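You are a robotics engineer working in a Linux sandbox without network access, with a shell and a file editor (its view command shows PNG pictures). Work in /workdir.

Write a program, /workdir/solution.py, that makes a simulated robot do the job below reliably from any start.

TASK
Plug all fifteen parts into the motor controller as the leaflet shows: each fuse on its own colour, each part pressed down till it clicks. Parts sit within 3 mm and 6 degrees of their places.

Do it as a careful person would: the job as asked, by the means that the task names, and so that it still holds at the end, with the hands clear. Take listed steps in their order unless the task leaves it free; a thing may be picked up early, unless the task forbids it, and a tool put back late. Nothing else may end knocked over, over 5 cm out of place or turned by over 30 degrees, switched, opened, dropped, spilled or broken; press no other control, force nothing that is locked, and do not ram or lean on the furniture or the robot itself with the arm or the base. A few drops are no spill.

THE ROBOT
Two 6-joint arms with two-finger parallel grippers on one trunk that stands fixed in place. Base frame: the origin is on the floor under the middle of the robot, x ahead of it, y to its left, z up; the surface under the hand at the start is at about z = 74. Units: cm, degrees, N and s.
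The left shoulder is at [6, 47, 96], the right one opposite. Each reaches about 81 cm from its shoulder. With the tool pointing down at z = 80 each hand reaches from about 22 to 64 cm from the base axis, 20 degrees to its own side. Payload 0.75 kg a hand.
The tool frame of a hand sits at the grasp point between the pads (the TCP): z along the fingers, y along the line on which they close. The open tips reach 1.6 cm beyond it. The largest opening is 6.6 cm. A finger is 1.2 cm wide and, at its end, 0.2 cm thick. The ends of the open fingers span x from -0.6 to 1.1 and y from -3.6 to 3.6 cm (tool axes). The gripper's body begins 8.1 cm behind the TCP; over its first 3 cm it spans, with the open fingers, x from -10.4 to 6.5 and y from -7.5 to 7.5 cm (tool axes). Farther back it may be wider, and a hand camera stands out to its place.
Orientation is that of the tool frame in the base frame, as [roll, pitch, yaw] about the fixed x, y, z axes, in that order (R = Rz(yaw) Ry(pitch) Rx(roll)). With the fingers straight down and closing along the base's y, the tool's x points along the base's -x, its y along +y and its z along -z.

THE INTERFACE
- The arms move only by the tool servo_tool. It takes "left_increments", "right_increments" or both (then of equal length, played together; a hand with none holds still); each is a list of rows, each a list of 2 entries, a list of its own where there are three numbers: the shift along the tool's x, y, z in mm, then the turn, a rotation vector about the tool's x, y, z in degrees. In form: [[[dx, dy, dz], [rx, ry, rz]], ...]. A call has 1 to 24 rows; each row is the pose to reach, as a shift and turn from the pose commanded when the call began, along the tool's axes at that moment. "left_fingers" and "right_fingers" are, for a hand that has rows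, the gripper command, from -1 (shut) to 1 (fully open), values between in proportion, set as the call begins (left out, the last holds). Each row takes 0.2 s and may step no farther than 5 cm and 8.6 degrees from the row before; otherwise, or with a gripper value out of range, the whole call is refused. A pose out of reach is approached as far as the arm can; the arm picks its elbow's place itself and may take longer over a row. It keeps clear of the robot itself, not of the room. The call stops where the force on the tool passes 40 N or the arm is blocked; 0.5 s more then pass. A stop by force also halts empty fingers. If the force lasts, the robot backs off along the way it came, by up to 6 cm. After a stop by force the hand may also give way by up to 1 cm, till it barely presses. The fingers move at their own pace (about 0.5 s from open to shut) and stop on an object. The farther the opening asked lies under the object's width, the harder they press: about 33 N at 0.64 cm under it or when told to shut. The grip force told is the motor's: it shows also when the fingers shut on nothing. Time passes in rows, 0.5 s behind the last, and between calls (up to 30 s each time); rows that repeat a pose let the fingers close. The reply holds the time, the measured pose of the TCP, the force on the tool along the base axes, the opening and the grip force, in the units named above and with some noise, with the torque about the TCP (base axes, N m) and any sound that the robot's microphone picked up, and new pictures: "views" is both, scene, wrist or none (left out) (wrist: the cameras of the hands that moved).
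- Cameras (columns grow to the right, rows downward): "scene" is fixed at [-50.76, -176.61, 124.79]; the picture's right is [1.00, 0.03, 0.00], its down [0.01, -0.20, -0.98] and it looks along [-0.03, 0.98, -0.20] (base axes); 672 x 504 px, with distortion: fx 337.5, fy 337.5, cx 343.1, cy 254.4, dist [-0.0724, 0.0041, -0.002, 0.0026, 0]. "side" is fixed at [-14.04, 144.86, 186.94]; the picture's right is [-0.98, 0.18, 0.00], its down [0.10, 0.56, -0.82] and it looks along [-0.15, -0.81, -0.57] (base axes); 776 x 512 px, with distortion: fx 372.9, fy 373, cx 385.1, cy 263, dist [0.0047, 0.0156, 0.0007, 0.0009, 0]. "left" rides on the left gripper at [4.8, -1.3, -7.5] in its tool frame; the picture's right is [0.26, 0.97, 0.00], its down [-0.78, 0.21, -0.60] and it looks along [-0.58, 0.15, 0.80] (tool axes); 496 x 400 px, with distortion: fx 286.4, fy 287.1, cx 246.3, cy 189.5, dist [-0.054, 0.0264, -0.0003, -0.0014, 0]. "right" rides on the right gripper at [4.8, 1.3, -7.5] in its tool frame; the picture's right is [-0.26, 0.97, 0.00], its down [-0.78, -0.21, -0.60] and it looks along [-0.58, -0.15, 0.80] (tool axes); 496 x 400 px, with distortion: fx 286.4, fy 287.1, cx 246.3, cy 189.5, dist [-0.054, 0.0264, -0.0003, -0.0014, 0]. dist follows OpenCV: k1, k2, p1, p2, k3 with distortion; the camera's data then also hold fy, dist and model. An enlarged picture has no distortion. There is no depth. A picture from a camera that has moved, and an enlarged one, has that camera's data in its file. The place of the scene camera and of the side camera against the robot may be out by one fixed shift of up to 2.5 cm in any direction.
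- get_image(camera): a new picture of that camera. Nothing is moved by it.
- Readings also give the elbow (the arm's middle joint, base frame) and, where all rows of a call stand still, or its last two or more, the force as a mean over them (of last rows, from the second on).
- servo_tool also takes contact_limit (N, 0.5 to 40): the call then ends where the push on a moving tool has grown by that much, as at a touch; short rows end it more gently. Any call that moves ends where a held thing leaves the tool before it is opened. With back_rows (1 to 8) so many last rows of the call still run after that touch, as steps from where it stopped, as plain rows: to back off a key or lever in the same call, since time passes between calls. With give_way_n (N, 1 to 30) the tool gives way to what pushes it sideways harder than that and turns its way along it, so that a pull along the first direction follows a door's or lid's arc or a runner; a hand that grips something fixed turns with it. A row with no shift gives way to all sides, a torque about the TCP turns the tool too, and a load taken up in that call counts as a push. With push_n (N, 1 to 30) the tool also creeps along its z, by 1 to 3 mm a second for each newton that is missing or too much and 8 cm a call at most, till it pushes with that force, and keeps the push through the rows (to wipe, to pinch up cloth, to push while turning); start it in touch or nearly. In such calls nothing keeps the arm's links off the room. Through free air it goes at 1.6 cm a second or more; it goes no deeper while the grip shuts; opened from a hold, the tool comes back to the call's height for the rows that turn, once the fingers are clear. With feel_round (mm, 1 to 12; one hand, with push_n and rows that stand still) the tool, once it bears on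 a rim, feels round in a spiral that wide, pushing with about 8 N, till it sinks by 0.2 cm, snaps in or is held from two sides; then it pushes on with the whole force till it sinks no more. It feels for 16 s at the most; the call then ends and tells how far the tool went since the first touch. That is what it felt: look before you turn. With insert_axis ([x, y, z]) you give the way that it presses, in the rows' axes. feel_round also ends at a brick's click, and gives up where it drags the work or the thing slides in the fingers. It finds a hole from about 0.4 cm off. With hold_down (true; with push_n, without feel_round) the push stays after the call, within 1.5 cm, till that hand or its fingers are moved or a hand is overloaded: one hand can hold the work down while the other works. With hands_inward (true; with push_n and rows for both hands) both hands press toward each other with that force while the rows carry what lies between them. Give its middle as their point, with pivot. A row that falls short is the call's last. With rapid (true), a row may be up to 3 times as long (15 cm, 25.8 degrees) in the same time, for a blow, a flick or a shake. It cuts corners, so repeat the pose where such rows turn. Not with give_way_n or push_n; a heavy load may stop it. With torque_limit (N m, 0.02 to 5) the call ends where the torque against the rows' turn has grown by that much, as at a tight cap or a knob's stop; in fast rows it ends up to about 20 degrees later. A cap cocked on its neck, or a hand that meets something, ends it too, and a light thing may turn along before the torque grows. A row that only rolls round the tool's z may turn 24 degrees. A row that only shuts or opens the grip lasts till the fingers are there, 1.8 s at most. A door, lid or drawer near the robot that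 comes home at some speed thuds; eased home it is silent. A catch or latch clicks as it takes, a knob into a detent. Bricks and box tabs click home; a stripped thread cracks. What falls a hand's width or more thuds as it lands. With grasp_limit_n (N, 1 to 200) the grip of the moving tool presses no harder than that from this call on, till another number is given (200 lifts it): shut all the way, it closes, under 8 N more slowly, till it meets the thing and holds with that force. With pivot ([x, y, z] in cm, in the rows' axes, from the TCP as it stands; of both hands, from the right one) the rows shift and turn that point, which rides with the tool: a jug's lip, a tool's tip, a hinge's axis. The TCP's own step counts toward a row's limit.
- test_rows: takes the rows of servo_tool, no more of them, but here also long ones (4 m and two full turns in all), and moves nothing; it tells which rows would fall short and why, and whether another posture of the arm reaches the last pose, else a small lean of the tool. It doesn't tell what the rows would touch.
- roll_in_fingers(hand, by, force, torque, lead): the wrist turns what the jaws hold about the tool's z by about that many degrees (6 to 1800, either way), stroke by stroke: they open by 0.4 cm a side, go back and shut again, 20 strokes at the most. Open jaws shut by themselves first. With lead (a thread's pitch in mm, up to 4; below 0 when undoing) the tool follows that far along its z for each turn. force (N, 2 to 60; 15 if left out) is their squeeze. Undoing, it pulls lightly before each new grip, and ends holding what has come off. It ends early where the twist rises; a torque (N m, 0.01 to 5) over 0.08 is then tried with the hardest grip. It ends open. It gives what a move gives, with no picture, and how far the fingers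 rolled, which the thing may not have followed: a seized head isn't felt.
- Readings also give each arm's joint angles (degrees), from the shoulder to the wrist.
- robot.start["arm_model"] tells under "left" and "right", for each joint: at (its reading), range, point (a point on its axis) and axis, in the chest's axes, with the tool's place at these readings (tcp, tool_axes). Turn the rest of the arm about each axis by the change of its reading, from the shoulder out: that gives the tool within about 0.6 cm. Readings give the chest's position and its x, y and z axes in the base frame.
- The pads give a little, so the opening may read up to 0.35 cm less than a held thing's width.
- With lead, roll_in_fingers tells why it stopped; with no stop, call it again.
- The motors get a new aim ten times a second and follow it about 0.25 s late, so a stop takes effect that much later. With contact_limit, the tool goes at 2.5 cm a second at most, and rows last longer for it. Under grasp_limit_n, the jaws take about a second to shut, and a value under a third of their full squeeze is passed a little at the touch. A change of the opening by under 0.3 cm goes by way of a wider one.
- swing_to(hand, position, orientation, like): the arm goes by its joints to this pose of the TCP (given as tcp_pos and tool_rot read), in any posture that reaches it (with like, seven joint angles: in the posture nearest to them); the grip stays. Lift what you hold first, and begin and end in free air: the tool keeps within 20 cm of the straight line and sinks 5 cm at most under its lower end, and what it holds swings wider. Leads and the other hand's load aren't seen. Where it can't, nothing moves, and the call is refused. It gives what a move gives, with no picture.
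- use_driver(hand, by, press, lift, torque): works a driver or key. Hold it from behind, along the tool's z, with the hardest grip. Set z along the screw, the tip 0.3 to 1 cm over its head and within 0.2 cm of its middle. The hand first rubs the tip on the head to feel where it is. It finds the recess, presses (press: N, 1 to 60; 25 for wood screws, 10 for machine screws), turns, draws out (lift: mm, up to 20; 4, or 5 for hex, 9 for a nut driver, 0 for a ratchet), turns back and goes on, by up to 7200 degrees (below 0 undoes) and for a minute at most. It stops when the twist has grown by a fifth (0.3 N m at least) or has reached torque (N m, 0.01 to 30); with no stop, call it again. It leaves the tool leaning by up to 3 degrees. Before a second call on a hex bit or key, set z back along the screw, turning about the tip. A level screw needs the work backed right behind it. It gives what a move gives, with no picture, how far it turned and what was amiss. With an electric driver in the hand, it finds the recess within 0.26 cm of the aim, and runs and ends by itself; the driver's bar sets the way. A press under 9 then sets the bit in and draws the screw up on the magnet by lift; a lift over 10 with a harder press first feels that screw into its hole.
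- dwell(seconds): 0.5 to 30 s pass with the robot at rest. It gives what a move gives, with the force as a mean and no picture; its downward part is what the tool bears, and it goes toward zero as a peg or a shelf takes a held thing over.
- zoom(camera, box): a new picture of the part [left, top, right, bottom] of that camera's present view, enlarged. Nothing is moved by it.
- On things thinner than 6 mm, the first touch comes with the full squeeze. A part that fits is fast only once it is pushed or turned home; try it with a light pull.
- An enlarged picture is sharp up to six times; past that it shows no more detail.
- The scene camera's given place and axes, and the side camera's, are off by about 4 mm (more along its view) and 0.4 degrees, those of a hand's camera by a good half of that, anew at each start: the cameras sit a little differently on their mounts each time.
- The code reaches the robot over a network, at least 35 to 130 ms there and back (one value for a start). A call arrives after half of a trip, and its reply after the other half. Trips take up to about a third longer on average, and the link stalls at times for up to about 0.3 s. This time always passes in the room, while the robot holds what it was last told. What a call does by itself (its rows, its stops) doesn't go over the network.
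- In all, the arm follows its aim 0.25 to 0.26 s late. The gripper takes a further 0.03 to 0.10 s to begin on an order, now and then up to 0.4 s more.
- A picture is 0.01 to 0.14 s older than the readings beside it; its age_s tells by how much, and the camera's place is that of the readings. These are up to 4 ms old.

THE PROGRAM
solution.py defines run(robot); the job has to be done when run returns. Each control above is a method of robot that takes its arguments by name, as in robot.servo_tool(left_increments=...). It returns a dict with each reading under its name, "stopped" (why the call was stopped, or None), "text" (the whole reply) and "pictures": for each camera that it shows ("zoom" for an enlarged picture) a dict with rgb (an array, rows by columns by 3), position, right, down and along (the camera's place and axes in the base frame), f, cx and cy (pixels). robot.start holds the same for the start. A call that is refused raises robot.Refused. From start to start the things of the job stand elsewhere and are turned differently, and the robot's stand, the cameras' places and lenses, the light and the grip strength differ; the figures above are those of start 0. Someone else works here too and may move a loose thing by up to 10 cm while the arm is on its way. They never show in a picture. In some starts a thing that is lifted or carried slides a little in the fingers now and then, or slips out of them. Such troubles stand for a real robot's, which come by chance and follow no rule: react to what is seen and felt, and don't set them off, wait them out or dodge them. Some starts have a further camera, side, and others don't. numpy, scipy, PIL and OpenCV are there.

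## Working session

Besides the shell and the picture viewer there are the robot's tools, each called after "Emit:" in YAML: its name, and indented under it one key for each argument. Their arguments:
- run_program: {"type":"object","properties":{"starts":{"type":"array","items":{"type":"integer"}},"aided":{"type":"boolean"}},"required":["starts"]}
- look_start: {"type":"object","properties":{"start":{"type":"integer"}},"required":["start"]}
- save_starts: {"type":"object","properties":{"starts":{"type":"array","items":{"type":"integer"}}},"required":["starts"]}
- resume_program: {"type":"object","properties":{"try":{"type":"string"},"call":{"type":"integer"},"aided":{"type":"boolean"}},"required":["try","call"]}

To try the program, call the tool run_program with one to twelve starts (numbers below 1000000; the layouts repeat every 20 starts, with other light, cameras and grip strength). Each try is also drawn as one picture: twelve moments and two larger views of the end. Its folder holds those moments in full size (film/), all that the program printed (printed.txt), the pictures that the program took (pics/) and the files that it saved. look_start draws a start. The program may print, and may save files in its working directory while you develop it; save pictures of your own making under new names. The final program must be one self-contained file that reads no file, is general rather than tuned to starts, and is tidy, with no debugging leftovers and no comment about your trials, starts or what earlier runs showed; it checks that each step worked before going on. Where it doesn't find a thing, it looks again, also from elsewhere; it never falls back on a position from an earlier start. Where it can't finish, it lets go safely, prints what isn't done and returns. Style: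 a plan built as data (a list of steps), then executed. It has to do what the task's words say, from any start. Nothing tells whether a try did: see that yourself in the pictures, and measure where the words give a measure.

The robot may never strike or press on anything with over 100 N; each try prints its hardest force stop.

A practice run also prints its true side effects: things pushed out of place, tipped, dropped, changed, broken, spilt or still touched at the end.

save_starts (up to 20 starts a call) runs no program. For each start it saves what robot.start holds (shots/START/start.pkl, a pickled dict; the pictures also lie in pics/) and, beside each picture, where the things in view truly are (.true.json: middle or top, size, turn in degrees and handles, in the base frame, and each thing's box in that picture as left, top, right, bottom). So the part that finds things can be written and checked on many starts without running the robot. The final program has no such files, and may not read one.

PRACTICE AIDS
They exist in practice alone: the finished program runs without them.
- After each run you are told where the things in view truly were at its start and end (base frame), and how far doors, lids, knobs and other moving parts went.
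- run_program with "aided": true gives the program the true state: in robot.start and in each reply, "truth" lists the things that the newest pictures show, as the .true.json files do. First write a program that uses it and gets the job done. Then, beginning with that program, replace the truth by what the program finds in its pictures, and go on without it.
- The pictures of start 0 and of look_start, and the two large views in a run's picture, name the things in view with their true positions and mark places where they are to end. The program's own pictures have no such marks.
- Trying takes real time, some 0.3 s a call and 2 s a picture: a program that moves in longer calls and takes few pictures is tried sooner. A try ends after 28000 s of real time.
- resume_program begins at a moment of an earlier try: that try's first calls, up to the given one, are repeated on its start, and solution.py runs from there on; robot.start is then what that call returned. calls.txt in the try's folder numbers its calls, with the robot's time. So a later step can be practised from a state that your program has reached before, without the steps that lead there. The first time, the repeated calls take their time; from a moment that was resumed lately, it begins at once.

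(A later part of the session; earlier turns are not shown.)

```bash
        shifts = np.stack(np.meshgrid(*[np.arange(-half, half + 1) * 2] * 2), -1)
        best = shifts.reshape(-1, 2)[np.argmax(total * (1 - 0.15 * length(shifts) / reach))]
        self.offsets = (self.normals @ best)[:, None]
        self.scores = np.ones_like(self.offsets)

''')
s=s.replace('''    def _search(self, steps, reach):
''','''    def _search(self, steps, reach):
        """Look along each point's normal for steps of the expected colour."""
''')
s=s.replace('''        for blur in np.r_[np.geomspace(reach * 0.6, 1.0, 4 + reach // 2), 1.0, 1.0]:''','''        sharpest = 20.0 if reach >= SWEEP_FROM else 1.0
        for blur in np.r_[np.geomspace(reach * 0.6, sharpest, 4 + int(reach / sharpest) // 2), sharpest, sharpest]:''')
open('src/c_vision.py','w').write(s)

s=open('src/b_kit.py').read()
a=s.index('@dataclass(eq=False)\nclass Kind'); b=s.index('def fuse(colour)')
s=s[:a]+'''@dataclass(eq=False)
class Kind:
    """A kind of part.

    body: the block (size x, size y, low, high) that the fingers hold; floor: how low on the part
    the fingertips may be as it goes home; holds: the directions, in degrees from its y, across
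    which it can be held; depth: how far it goes into its socket; twins: the turns that leave it
    looking the same.
    """
    name: str
    faces: list
    socket: list
    body: tuple
    floor: float
    holds: tuple = (0, 90)
    twins: tuple = (0,)
    depth: float = PIN_LENGTH
    seat_z: float = SOCKET_Z - PIN_LENGTH
    in_foam: float = 0.75
    stands: bool = True

    def __post_init__(self):
        self.shape = Shape(self.faces)
        self.middle = np.array([0, 0, (self.body[2] + self.shape.high[2]) / 2])
        self.radius = length(self.shape.points - self.middle).max()


'''+s[b:]
a=s.index('    return Kind(colour + " fuse"'); b=s.index('FUSES = {')
s=s[:a]+'''    return Kind(colour + " fuse", faces, socket, body=(1.85, 0.5, 0.8, 2.0), floor=1.05, twins=(0, 180), stands=False)


PLUG = Kind("terminal plug",
            block(0, 0, 1.19, 2.07, 0.8, 2.4, PLUG_GREEN) + block(0, 0, 0.58, 1.55, 0, 0.8, PLUG_GREEN),
            slotted(0, 0, 1.1, 2.07, SOCKET_GREEN, (24, 56, 20), 0.23),
            body=(1.2, 2.1, 0.8, 2.4), floor=1.1, holds=(0, 90, 30, -30), twins=(0, 180))
RELAY = Kind("relay",
             block(0, 0, 2.0, 2.68, 0.8, 1.22, BLACK) + block(0, 0, 2.0, 2.63, 1.22, 4.16, ORANGE)
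             + block(0, 0.65, 1.4, 0.1, 0, 0.8, METAL) + block(0, -0.65, 1.4, 0.1, 0, 0.8, METAL),
             slotted(0, 0.65, 1.87, 0.61) + slotted(0, -0.65, 1.87, 0.61),
             body=(2.0, 2.68, 1.2, 3.6), floor=2.0, twins=(0, 180))
DRIVER = Kind("driver",
              header(0.635, 8, SOCKET_RED) + header(-0.635, 6) + block(0, 0, 1.53, 2.08, 1.04, 1.2, PURPLE)
              + patch(rectangle(0.66, 0, 0.2, 2.06), 1.2, SOCKET_RED[1]) + block(0, 0, 1.06, 1.2, 1.2, 2.24, METAL),
              slotted(0.635, 0, 0.62, 2.33, SOCKET_RED, SOCKET_RED[0]) + slotted(-0.635, 0, 0.62, 1.82),
              body=(1.53, 2.08, 1.04, 1.2), floor=0.72)
PROCESSOR = Kind("processor",
                 header(0.9, 16) + header(-0.9, 12) + block(0, 0, 2.18, 4.74, 1.04, 1.22, NAVY)
                 + block(0, -0.7, 1.57, 2.56, 1.22, 1.78, METAL) + block(0, 2.09, 0.81, 0.8, 1.22, 1.49, METAL)
                 + patch(rectangle(0, 1.13, 0.53, 0.53), 1.27, BLACK[1]),
                 slotted(0.9, 0, 0.62, 4.37) + slotted(-0.9, 0, 0.62, 3.35),
                 body=(2.18, 4.8, 1.04, 1.22), floor=0.55)
DISPLAY = Kind("display",
               header(1.03, 10) + header(-1.03, 6) + block(0, 0, 2.56, 4.59, 1.04, 1.22, DARK_RED)
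               + block(0.33, 0, 1.92, 4.2, 1.22, 1.97, WHITE) + patch(rectangle(0.33, 0, 1.68, 3.98), 1.97, BLACK[1]),
               slotted(1.03, 0, 0.62, 2.84) + slotted(-1.03, 0, 0.62, 1.82),
               body=(2.56, 4.59, 1.04, 1.22), floor=0.55)
KNOB = Kind("knob",
            prism(circle(0, 0, 1.96), 0, 1.62, *BLACK) + patch(circle(0, 0, 1.52), 1.62, WHITE[1]),
            block(0, 0, 1.36, 1.36, 0, SOCKET_Z, (None, METAL[1])) + prism(circle(0, 0, 0.6, 12), SOCKET_Z, 1.9, *WHITE),
            body=(0, 0, 0, 1.6), floor=0.3, holds=tuple(range(0, 180, 15)), twins=tuple(range(0, 360, 15)),
            depth=0.93, seat_z=0.97, in_foam=0)
'''+s[b:]
s=s.replace('''# The leaflet, in its order''','''

@dataclass(eq=False)
class Socket:
    name: str
    kind: Kind
    x: float
    y: float

    def __post_init__(self):
        self.faces = [(corners + [self.x, self.y, 0], colour) for corners, colour in self.kind.socket]
        self.shape = Shape([face for face in self.faces if face[0][:, 2].max() > 0.1])
        self.seat = shift(self.x, self.y, self.kind.seat_z)


# The leaflet, in its order''').replace('}\n\n\n\n@','}\n\n\n@')
s=s.replace('LEAFLET = [\n','SOCKETS = {entry[0]: Socket(*entry) for entry in [\n').replace('("TORQUE", KNOB, -4.8, -9.8),\n]','("TORQUE", KNOB, -4.8, -9.8),\n]}')
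s=s.replace("# The leaflet, in its order: the socket's name, what goes there, and its place on the board.","# The board as the leaflet draws it: each socket's name, what goes there, and its place.")
s=s.replace('[(corners + [x, y, 0], colour) for _, kind, x, y in LEAFLET for corners, colour in kind.socket]','[face for socket in SOCKETS.values() for face in socket.faces]')
open('src/b_kit.py','w').write(s)

s=open('src/a_geometry.py').read()
s=s.replace('from dataclasses import dataclass, field','from dataclasses import dataclass').replace('from scipy.optimize import least_squares\n','from scipy.spatial import ConvexHull\n')
s=s.replace('corners=24','corners=16')
s=s.replace('''        self.first = np.r_''','''        self.low, self.high = self.points.min(0), self.points.max(0)
        self.first = np.r_''')
s=s.replace('''        normals = np.cross(b - a, c - b)
        self.normals = normals / length(normals)[:, None]''','''        self.normals = unit(np.cross(b - a, c - b))''')
open('src/a_geometry.py','w').write(s)
E
cat > src/e_world.py <<'E'


# ---------------------------------------------------------------------------
# What is known of the bench
# ---------------------------------------------------------------------------

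BOARD_ABOVE_FLOOR = 76.4
ON_SURFACE = spread((0.4, 0.4, 0.02), (0.3, 0.3, 6))
IN_FOAM = spread((0.4, 0.4, 0.02), (0.3, 0.3, 0.4))


@dataclass(eq=False)
class Part:
    """A part that has been seen. It has no pose while it is held, and a socket once it has clicked."""
    kind: Kind
    pose: np.ndarray
    socket: Socket = None

    def middle(self):
        return apply(self.pose, self.kind.middle)


@dataclass
class Sighting:
    """A part's pose as fitted to pictures: how well its edges match, and how ill its colours."""
    pose: np.ndarray
    edges: float = 0.0
    misfit: float = UNLIKE

    @property
    def merit(self):
        return self.edges - self.misfit / UNLIKE


def rectangles(view, mask, z, size):
    """Poses of the level patches in a mask that may be rectangles of a size, the likeliest first."""
    mask = cv2.morphologyEx(mask.astype(np.uint8), cv2.MORPH_OPEN, np.ones((3, 3)))
    mask = cv2.morphologyEx(mask, cv2.MORPH_CLOSE, np.ones((5, 5)))
    found = []
    for outline in cv2.findContours(mask, cv2.RETR_EXTERNAL, cv2.CHAIN_APPROX_SIMPLE)[0]:
        middle, sides, angle = cv2.minAreaRect(view.on_level(outline[:, 0], z)[:, :2].astype(np.float32))
        for sides, yaw in ((sides, angle), (sides[::-1], angle + 90)):
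            misfit = np.abs(np.divide(sides, size) - 1).max()
            if misfit < 0.3:
                found.append((misfit, shift(*middle) @ turn("z", (yaw + 90) % 180 - 90)))
    return [frame for _, frame in sorted(found, key=lambda entry: entry[0])]


def hues(view):
    """The shares of red, green and blue at each pixel."""
    rgb = view.smooth + 8
    return np.moveaxis(rgb / rgb.sum(-1, keepdims=True), -1, 0)


def find_mount(hand, view):
    """Correct the camera's place on the hand by the outline of the fingers."""
    scene = hand.fingers() + [(BACKDROP, view.camera)]
    fit = align([(view, scene)], [0, 1], view.camera, spread(0.15, 0.1), (24, 14, 5), 4)
    if fit.score > 0.4:
        view.camera = inverse(fit.motion) @ view.camera
        hand.mount = inverse(hand.tool()) @ view.camera


def find_board(hand, view):
    """Set up a hand's calibration from the board in a view that was taken in the robot's frame."""
    red, green, blue = hues(view)
    trials = []
    for frame in rectangles(view, green > np.maximum(red, blue) + 0.06, BOARD_ABOVE_FLOOR, BOARD_SIZE)[:2]:
        for yaw in (0, 180):
            board = frame @ shift(z=BOARD_ABOVE_FLOOR) @ turn("z", yaw)
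            scene = [(BOARD, board), (MAT, board)] + hand.fingers()
            fit = align([(view, scene)], [0, 1], board, spread(2, 4), (24, 12, 6, 3), 3)
            trials.append((fit.score, fit.motion @ board))
    score, board = max(trials, key=lambda trial: trial[0], default=(0, None))
    if score < 0.63:
        return False
    seen = inverse(board) @ hand.tool()
    hand.calibration = Calibration(hand.chain, shift(*board[:2, 3], BOARD_ABOVE_FLOOR) @ turn("z", heading(board)))
    hand.calibration.update(hand.angles(), seen, spread(0.7, 0.9))
    return True


def resting_attitudes(kind):
    """The ways in which a part can lie on a level surface: its poses with its middle above the origin."""
    planes = np.unique(ConvexHull(kind.shape.points - kind.middle).equations.round(4), axis=0)
    attitudes = []
    for normal, distance in zip(planes[:, :3], -planes[:, 3]):
        attitude = pose(Rotation.align_vectors([-UP], [normal])[0].as_matrix())
        under = np.delete(planes, np.argmax(planes[:, :3] @ normal), 0) @ np.r_[normal * distance, 1]
        known = any(abs(other[2, :3] @ apply(turn("z", twin), normal) + 1) < 0.01
                    for other in attitudes for twin in kind.twins)
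        if under.max() < -0.01 and not known:
            attitudes.append(shift(z=distance) @ attitude @ shift(*-kind.middle))
    return attitudes


class Bench:
    """The board, the pads and the parts, in the board's frame."""

    def __init__(self, hands):
        self.hands, self.pads, self.parts = hands, [], []

    def items(self, without=None):
        """What stands on the bench."""
        return ([(BOARD, np.eye(4)), (MAT, np.eye(4))] + [(PAD, frame) for frame in self.pads]
                + [(part.kind.shape, part.pose) for part in self.parts if part is not without and part.pose is not None])

    def fingers(self):
        return [item for hand in self.hands for item in hand.fingers()]

    def surface(self, points):
        """The height of the board, a pad or the mat under points."""
        height = np.full(np.shape(points)[:-1], MAT_Z)
        for frame, size, z in [(np.eye(4), BOARD_SIZE, 0)] + [(frame, PAD_SIZE, PAD_Z) for frame in self.pads]:
            height[np.all(np.abs(apply(inverse(frame), points)[..., :2]) < np.divide(size, 2), -1)] = z
        return height

    def gaps(self, points, without=None):
        """How far points are from the sockets, from the parts and from what lies under them."""
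        gaps = points[:, 2] - self.surface(points)
        for shape, frame in [(socket.shape, np.eye(4)) for socket in SOCKETS.values()] + [
                (part.kind.shape, part.pose) for part in self.parts if part is not without and part.pose is not None]:
            local = apply(inverse(frame), points)
            gaps = np.minimum(gaps, np.maximum(shape.low - local, local - shape.high).max(1) - 0.1)
        return gaps

    def register(self, hand, view, reach=50):
        """Find from a view where the hand is, and teach its calibration. Tells whether the view fits."""
        angles = hand.angles()
        freedom = hand.calibration.predict(angles)
        tool = hand.tool()
        view.camera = tool @ hand.mount
        items = self.items()
        scene = items + self.fingers() + [(each.part.kind.shape, each.held()) for each in self.hands if each.part]
        fit = align([(view, scene)], range(len(items)), tool, freedom, (reach, 12, 4))
        fits = fit.score > 0.5
        if fits:
            hand.calibration.update(angles, inverse(fit.motion) @ tool, np.linalg.inv(fit.information))
            view.camera = hand.tool() @ hand.mount
        view.foreground = self.fingers()
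        return fits

    def find_pad(self, view):
        """Add the foam pad that a view shows. Tells whether there is one."""
        red, green, blue = hues(view)
        pink = (red > green + 0.07) & (blue > green - 0.04) & (view.smooth[..., 0] > 90)
        for frame in rectangles(view, pink, PAD_Z, PAD_SIZE):
            scene = [(PAD, frame)] + self.items() + view.foreground
            fit = align([(view, scene)], [0], frame, spread((1, 1, 0.01), (0.01, 0.01, 3)), (20, 8, 4))
            if fit.score > 0.55 and all(length(frame[:3, 3] - other[:3, 3]) > 10 for other in self.pads):
                self.pads.append(fit.motion @ frame)
                return True
        return False

    def sight(self, kind, guess, views, freedom, without=None, axes=None, reaches=(10, 4)):
        """Fit a part's pose to views, from a guess."""
        middle = apply(guess, kind.middle)
        crops = [view.around(middle, kind.radius + 1) for view in views]
        others = self.items(without)
        scenes = [(crop, [(kind.shape, guess)] + others + crop.foreground) for crop in crops if crop]
        if not scenes:
            return Sighting(guess)
        fit = align(scenes, [0], pose(axes, middle), freedom, reaches, 3)
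        found = fit.motion @ guess
        drawings = [Drawing(crop, [(kind.shape, found)] + items[1:]) for crop, items in scenes]
        misfits = np.concatenate([drawing.misfit()[drawing.mask(0)] for drawing in drawings])
        return Sighting(found, fit.score, misfits.mean()) if len(misfits) > 40 else Sighting(guess)

    def blobs(self, kind, view, count):
        """The pixels round which a view has the most of a part's colours that nothing known accounts for."""
        drawing = Drawing(view, self.items() + view.foreground)
        palette = tones(np.minimum(np.unique(kind.shape.colours, axis=0) * drawing.gain, 255))
        seen = tones(view.smooth)
        evidence = np.nan_to_num(drawing.misfit()) - np.min([unlikeness(seen, tone) for tone in palette], 0)
        evidence = cv2.morphologyEx(np.maximum(evidence - 2, 0).astype(np.float32), cv2.MORPH_OPEN, np.ones((3, 3)))
        size = 0.4 * kind.radius * view.f / length(view.on_level(view.centre, 0) - view.camera[:3, 3])
        evidence = cv2.GaussianBlur(evidence, (0, 0), size) - 2 * cv2.GaussianBlur(evidence, (0, 0), 3 * size)
        rows, columns = np.nonzero((evidence == cv2.dilate(evidence, np.ones((9, 9)))) & (evidence > 0.1))
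        order = np.argsort(-evidence[rows, columns])
        pixels = np.c_[columns, rows][order]
        return pixels[np.all(np.abs(view.on_level(pixels, 0)[:, :2]) < [18, 36], 1)][:count]

    def find_on_pad(self, kind, views):
        """Add a part that stands in the foam the way round that it goes in. Tells whether there is one."""
        best = Sighting(None)
        for view in views:
            for pixel in self.blobs(kind, view, 3):
                foot = PAD_Z - kind.in_foam
                x, y, _ = view.on_level(pixel, foot + kind.middle[2])
                if self.surface([x, y, 0]) == PAD_Z:
                    best = max(best, self.sight(kind, shift(x, y, foot), views, IN_FOAM), key=lambda each: each.merit)
            if best.merit > 0.4:
                self.parts.append(Part(kind, best.pose))
                return True
        return False
E
cat > src/f_grasps.py <<'E'


# ---------------------------------------------------------------------------
# Grasps
# ---------------------------------------------------------------------------

TIP_Z, TIP_X = 1.6, (-0.11, 0.89)
FINGER_ROOM = 1.6
STEEPEST = 57


def hand_points(opening):
    """Points on the hand's outside, in the tool frame, and the gap that each has to keep."""
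    fingers = [(x, side * (opening / 2 + y), TIP_Z - 6 * s) for s in np.linspace(0, 1, 13) for side in (1, -1)
               for x in np.linspace(TIP_X[0] - 2.1 * s, TIP_X[1] + 1.5 * s, 4) for y in (0.55 * s, 0.15 + 2.5 * s)]
    camera = [(x, y, z) for x, z in ((2.9, -4.8), (5.8, -6.8)) for y in np.linspace(-3, 3, 7)]
    body = [(x, y, -8.1) for x in np.linspace(-10.4, 6.5, 12) for y in np.linspace(-7.5, 7.5, 13)]
    points = np.array(fingers + camera + body)
    return points, np.minimum(0.1 * (TIP_Z - points[:, 2]), 0.6) - 0.05


class Grasp:
    """A way for a hand to hold a part: across a direction, with the tool leaning by an angle from the part's top."""

    def __init__(self, hand, kind, yaw, tilt):
        self.hand, self.kind, self.yaw, self.tilt = hand, kind, yaw, tilt
        self.flat = yaw % 90 == 0
        self.tool = shift(*kind.middle) @ pointing(yaw, tilt) @ shift(-np.mean(TIP_X), 0, -1)

    @property
    def width(self):
        return np.ptp(self.kind.shape.points @ self.tool[:3, 1])

    def cost(self, place):
        """How awkward this grasp is with the part at a place; infinite if it is impossible."""
        tool = place @ self.tool
        lean = np.arccos(np.clip(-tool[2, 2], -1, 1)) / DEG
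        if lean > STEEPEST or abs(tool[2, 1]) > 0.6:
            return np.inf
        return (((lean - 25) / 18) ** 2 + 20 * tool[2, 1] ** 2 + 2 * (tool[2, 0] > 0) + (not self.flat) * self.kind.body[0]
                + max(self.hand.strain(tool), self.hand.strain(shift(z=3) @ tool)))

    def fit(self, bench, places, seat=None):
        """Slide the fingers to where they hold most of the part. Tells whether the hand is then clear everywhere."""
        size_x, size_y, low, high = self.kind.body
        half = self.flat * (size_y if self.yaw % 180 else size_x) / 2
        along, up = (grid.ravel() for grid in np.meshgrid(np.linspace(-1, 1, 11), np.linspace(low, high, 7)))
        attitude = pointing(self.yaw, self.tilt)
        contacts = apply(inverse(attitude) @ turn("z", self.yaw), np.c_[along * half, 0 * along, up])
        steps = np.arange(-1.5, 1.51, 0.05)
        slides = np.stack(np.meshgrid(steps, [0], steps), -1).reshape(-1, 3) + (inverse(attitude) @ self.tool)[:3, 3]
        x, _, z = np.moveaxis(contacts - slides[:, None], -1, 0)
        within = np.minimum(0.55 - np.abs(x - np.mean(TIP_X)), np.minimum(z, TIP_Z - z))
        overlap = np.clip(0.5 + within / 0.3, 0, 1) @ (1 - 0.3 * along ** 2) / len(along)
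        floors = [(place, bench.surface(apply(place, self.kind.middle))) for place in places]
        if seat is not None:
            floors.append((np.eye(4), self.kind.floor))
        for frame, floor in floors:
            for corner in TIP_X:
                overlap[apply(frame @ attitude, slides + [corner, 0, TIP_Z])[:, 2] < floor - 0.02] = 0
        self.tool = attitude @ shift(*slides[np.argmax(overlap)])
        return overlap.max() > 0.15

    def clear(self, bench, part, place, socket=None):
        points, needs = hand_points(self.width + FINGER_ROOM)
        return np.all(bench.gaps(apply(place @ self.tool, points), part) > needs)


def grasps_at(hands, kind, place):
    """The grasps that are possible with the part at a place, each with its cost."""
    grasps = [Grasp(hand, kind, hold + flip, tilt) for hand in hands for hold in kind.holds for flip in (0, 180)
              for tilt in range(-175, 181, 5)
              if (place @ pointing(hold + flip, tilt))[2, 2] < -np.cos(STEEPEST * DEG)]
    costs = [grasp.cost(place) for grasp in grasps]
    return [(cost, grasp) for cost, grasp in zip(costs, grasps) if cost < np.inf]


def best_grasp(bench, part, start, options, goal, plugging):
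    """Of the grasps at a start, the best that also works at a goal, and its cost."""
    ranked = sorted(((cost + grasp.cost(goal), grasp) for cost, grasp in options), key=lambda entry: entry[0])
    for cost, grasp in ranked:
        if cost == np.inf:
            break
        grasp = copy(grasp)
        fits = grasp.fit(bench, [start], goal) if plugging else grasp.fit(bench, [start, goal])
        if fits and grasp.clear(bench, part, start) and grasp.clear(bench, part, goal):
            return cost, grasp
    return np.inf, None


def next_move(bench, part, socket):
    """The grasp with which to take a part, and where to: its seat, or a free spot from which it can get there."""
    kind = part.kind
    options = grasps_at(bench.hands, kind, part.pose)
    _, grasp = best_grasp(bench, part, part.pose, options, socket.seat, True)
    if grasp:
        return grasp, socket.seat
    spot = shift(-BOARD_SIZE[0] / 2 - 2.8, 0, MAT_Z)
    routes = []
    for yaw in range(0, 360, 30):
        place = spot @ turn("z", yaw)
        there, grasp = best_grasp(bench, part, part.pose, options, place, False)
        if grasp:
            onward, _ = best_grasp(bench, part, place, grasps_at(bench.hands, kind, place), socket.seat, True)
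            routes.append((there + onward, grasp, place))
    cost, grasp, place = min(routes, key=lambda route: route[0], default=(np.inf, None, None))
    if cost == np.inf:
        raise Trouble(f"there is no way to take the {kind.name}")
    return grasp, place
E
cat > dev/lib.py <<'E'
import glob,sys,pickle,time,os
for _f in sorted(glob.glob('/workdir/src/*.py')): exec(compile(open(_f).read(),_f,'exec'))
sys.path.insert(0,'/workdir/dev')
from mont import mont
from plot import plot
from scipy.optimize import least_squares
from PIL import Image
np.set_printoptions(precision=2,suppress=True,linewidth=200)
def tw(t): return np.r_[t[:3],np.asarray(t[3:])/DEG]
NOM=[(PROCESSOR,49,-24.25),(DISPLAY,63,24.5),(DRIVER,56,26.9),(DRIVER,56,21.6),(DRIVER,56,16.3),(PLUG,63,-17.3),(PLUG,63,-22.6),(PLUG,63,-27.9),(RELAY,49,25),(RELAY,49,17.5),(FUSES['red'],56,-22.6),(FUSES['blue'],56,-27.9),(FUSES['yellow'],56,-17.3),(KNOB,63,17),(KNOB,49,-17.3)]
def rundir(run): return glob.glob(f'/workdir/runs/{run}')[0] if '_start' in run else glob.glob('/workdir/runs/%s_start%s'%tuple(run.split('/')))[0]
class LazyPic(dict):
    def __missing__(s,k): return np.array(Image.open(s['file']).convert('RGB'))
def loadlog(run):
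    d=rundir(run); L,N=pickle.load(open(d+'/log.pkl','rb'))
    files=sorted(glob.glob(d+'/pics/*_zoom.png'),key=lambda f:int(os.path.basename(f).split('_')[0])); Z=[r for n,k,r in L if n=='zoom']
    for r,f in zip(Z,files[len(files)-len(Z):] if len(files)>len(Z) else files): r['pictures']['zoom']=LazyPic(r['pictures']['zoom'],file=f)
    return L,N
class Replay:
    class Refused(Exception): pass
    def __init__(s,L): s.L=L; s.start=L[0][2]; s.link=Link(s)
    def seek(s,i):
        s.i=i; s.link.readings=dict([r for n,k,r in s.L[:i+1] if 'left_tcp_pos' in r][-1])
    def zoom(s,**k): return s.L[s.i][2]
    def zooms(s,side=None): return [i for i,(n,k,r) in enumerate(s.L) if n=='zoom' and side in (None,k['camera'])]
def overlay(view,items,movers=None,scale=1,rot=True,spacing=3,text=None,gamma=0.8):
    d=Drawing(view,items); im=cv2.resize((255*(np.clip(view.smooth,0,255)/255)**gamma).astype(np.uint8),None,fx=scale,fy=scale,interpolation=cv2.INTER_CUBIC)
    for i in (range(len(items)) if movers is None else movers):
        for u in view.project(d.edge_points(i,spacing)[0]):
            u=np.round((u+.5)*scale-.5).astype(int); im[u[1],u[0]]=(0,255,255) if i else (255,255,0)
    im=np.ascontiguousarray(im[::-1,::-1]) if rot else im
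    if text: cv2.putText(im,text,(4,16),0,.55,(0,0,0),3); cv2.putText(im,text,(4,16),0,.55,(255,255,0),1)
    return im
def nominal(run='012/5'):
    R=Replay(loadlog(run)[0]); hands=[Hand(R.link,s) for s in ('left','right')]; b=Bench(hands)
    for h in hands: h.calibration=Calibration(h.chain,shift(55,-.5,76.36))
    b.pads=[shift(1.03,y) for y in (22,-22)]; b.parts=[Part(k,shift(x-55,y+.5,PAD_Z-k.in_foam)) for k,x,y in NOM]
    return b
E
cat > /tmp/a.py <<'E'
exec(open('/workdir/dev/lib.py').read())
b=nominal()
for s in SOCKETS.values():
    p=min((p for p in b.parts if p.kind is s.kind and not p.socket),key=lambda p:-p.pose[1,3])
    while not p.socket:
        t=time.time(); g,to=next_move(b,p,s); h=g.hand
        print(s.name,h.side,g.yaw,g.tilt,'w %.2f'%g.width,'corners',apply(g.tool,[[x,0,1.6] for x in TIP_X]).ravel(),p.pose[:2,3],'->',to[:2,3],round(heading(to)),(h.calibration.angles(p.pose@g.tool)/DEG).round(),(h.calibration.angles(to@g.tool)/DEG).round(),'%.1fs'%(time.time()-t))
        p.pose=to
        if to is s.seat: p.socket=s
for k in (PLUG,RELAY,DRIVER,PROCESSOR,DISPLAY,KNOB,FUSES['red']): print(k.name,[a[2,:3].round(1).tolist() for a in resting_attitudes(k)])
E
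python3 /tmp/a.py
```

```text
MOTOR 1 right 0 30 w 2.07 corners [ 0.78  0.    1.24 -0.08  0.    0.74] [  8.  -16.8] -> [-11.3   0. ] 0 [ 32.  56.  58. -24.  42.  47.] [ 59.  53.  65. -34.  51.  79.] 1.2s
MOTOR 1 left 0 40 w 2.07 corners [0.93 0.   1.73 0.17 0.   1.09] [-11.3   0. ] -> [5.8 9.2] 0 [ 63.  54.  67. -49.  50.  92.] [ 43.  60.  53. -39.  43.  66.] 0.1s
MOTOR 2 right 0 25 w 2.07 corners [ 0.82  0.    1.15 -0.09  0.    0.73] [  8.  -22.1] -> [-11.3   0. ] 0 [ 27.  53.  64. -16.  42.  37.] [ 58.  55.  61. -26.  54.  72.] 1.8s
MOTOR 2 left 0 45 w 2.07 corners [0.92 0.   1.81 0.21 0.   1.11] [-11.3   0. ] -> [5.8 5. ] 0 [ 64.  55.  69. -57.  49. 100.] [ 46.  67.  40. -44.  48.  70.] 0.2s
MOTOR 3 right 30 50 w 2.39 corners [0.59 0.34 1.87 0.04 0.02 1.11] [  8.  -27.4] -> [5.8 0.8] 0 [  14.   44.   95.  124.   14. -135.] [ 44.  63.  51. -33.  20.  40.] 0.1s
RELAY 1 left 270 25 w 2.00 corners [-0.   -0.66  1.61  0.    0.24  1.19] [-6.  25.5] -> [-11.3   0. ] 0 [ 17.  37.  95.  34.  46. -97.] [ 46.  52.  64.  24.  47. -58.] 1.2s
RELAY 1 right 0 45 w 2.68 corners [0.99 0.   2.75 0.28 0.   2.04] [-11.3   0. ] -> [ 5.8 -4.4] 0 [ 63.  52.  72. -57.  49. 101.] [ 46.  65.  42. -44.  47.  69.] 0.1s
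RELAY 2 left 270 25 w 2.00 corners [-0.   -0.66  1.61  0.    0.24  1.19] [-6. 18.] -> [-11.3   0. ] 0 [ 26.  41.  87.  32.  45. -86.] [ 46.  52.  64.  24.  47. -58.] 1.2s
RELAY 2 right 0 35 w 2.68 corners [0.88 0.   2.56 0.06 0.   1.99] [-11.3   0. ] -> [ 5.8 -9.6] 0 [ 61.  52.  68. -41.  50.  85.] [ 40.  58.  52. -31.  46.  57.] 0.1s
DRIVER 1 left 0 30 w 2.08 corners [ 0.7   0.    1.23 -0.17  0.    0.73] [ 1.  27.4] -> [0.4 9.2] 0 [ 27.  38.  96. -36.  22.  58.] [ 44.  53.  62. -29.  46.  61.] 0.1s
DRIVER 2 left 0 35 w 2.08 corners [ 0.66  0.    1.31 -0.16  0.    0.73] [ 1.  22.1] -> [0.4 5. ] 0 [ 34.  41.  93. -50.  24.  76.] [ 49.  59.  52. -35.  49.  67.] 0.1s
DRIVER 3 left 0 45 w 2.08 corners [0.74 0.   1.46 0.04 0.   0.76] [ 1.  16.8] -> [0.4 0.8] 0 [ 41.  45.  89. -74.  29. 104.] [ 53.  66.  43. -47.  51.  77.] 0.1s
10 A right 0 35 w 0.52 corners [ 0.65  0.    1.61 -0.17  0.    1.04] [  1.  -22.1] -> [ 0.6 -3.6] 0 [ 33.  40.  94. -51.  24.  76.] [ 49.  60.  50. -34.  51.  66.] 0.1s
15 A right 0 30 w 0.52 corners [ 0.73  0.    1.53 -0.13  0.    1.03] [  1.  -27.4] -> [ 0.6 -7. ] 0 [ 26.  37.  98. -36.  22.  56.] [ 45.  56.  57. -28.  49.  60.] 0.1s
20 A right 0 25 w 0.52 corners [ 0.74  0.    1.47 -0.17  0.    1.05] [  1.  -16.8] -> [  0.6 -10.4] 0 [ 36.  46.  76. -23.  39.  51.] [ 41.  52.  62. -22.  49.  53.] 0.1s
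PROCESSOR right 0 25 w 4.86 corners [ 0.4   0.    1.15 -0.51  0.    0.73] [ -6.   -23.75] -> [-11.3   0. ] 30 [ 34.  32. 106. -34.  25.  63.] [ 54.  48.  74. -17.  36.  37.] 1.9s
PROCESSOR left 270 25 w 2.18 corners [-0.   -0.59  0.97  0.    0.31  0.55] [-11.3   0. ] -> [-4.8  8.2] 0 [ 50.  49.  73.   7.  34. -15.] [ 35.  51.  66.  26.  52. -70.] 0.1s
DISPLAY left 0 35 w 4.59 corners [0.93 0.   1.31 0.11 0.   0.73] [ 8. 25.] -> [-4.8  0.8] 0 [ 26.  48.  77. -35.  27.  54.] [ 55.  60.  51. -36.  53.  73.] 0.1s
SPEED left 315 40 w 1.96 corners [ 0.56 -0.56  0.95  0.02 -0.02  0.31] [ 8.  17.5] -> [-4.8 -5. ] 0 [ 23.  51.  73.  38.  22. -53.] [51. 57. 58. -9. 25. 13.] 0.4s
TORQUE right 0 25 w 1.96 corners [ 0.87  0.    0.72 -0.04  0.    0.3 ] [ -6.  -16.8] -> [-4.8 -9.8] 0 [ 41.  38.  93. -30.  33.  64.] [ 46.  45.  75. -26.  44.  62.] 0.4s
terminal plug [[1.0, 0.0, 0.0], [0.0, 1.0, 0.0], [0.0, 0.0, 1.0], [-0.0, 0.0, -1.0]]
relay [[1.0, 0.0, 0.0], [0.0, 1.0, -0.0], [0.0, 0.0, 1.0], [-0.0, 0.0, -1.0]]
driver [[1.0, 0.0, -0.2], [0.0, 0.9, -0.4], [0.0, 0.0, 1.0], [-0.0, 0.0, -1.0], [0.0, -0.9, -0.4], [-1.0, 0.0, -0.2]]
processor [[0.0, 0.9, 0.4], [0.0, 0.0, 1.0], [-0.0, 0.0, -1.0], [0.0, -1.0, 0.0]]
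display [[0.1, 0.5, 0.8], [0.1, -0.5, 0.8], [0.0, 0.0, 1.0], [-1.0, 0.0, 0.0]]
knob [[1.0, 0.2, -0.0], [0.0, 0.0, 1.0]]
red fuse [[1.0, 0.0, 0.0], [0.0, 1.0, 0.0], [0.0, 0.0, 1.0], [-0.0, 0.0, -1.0]]
```

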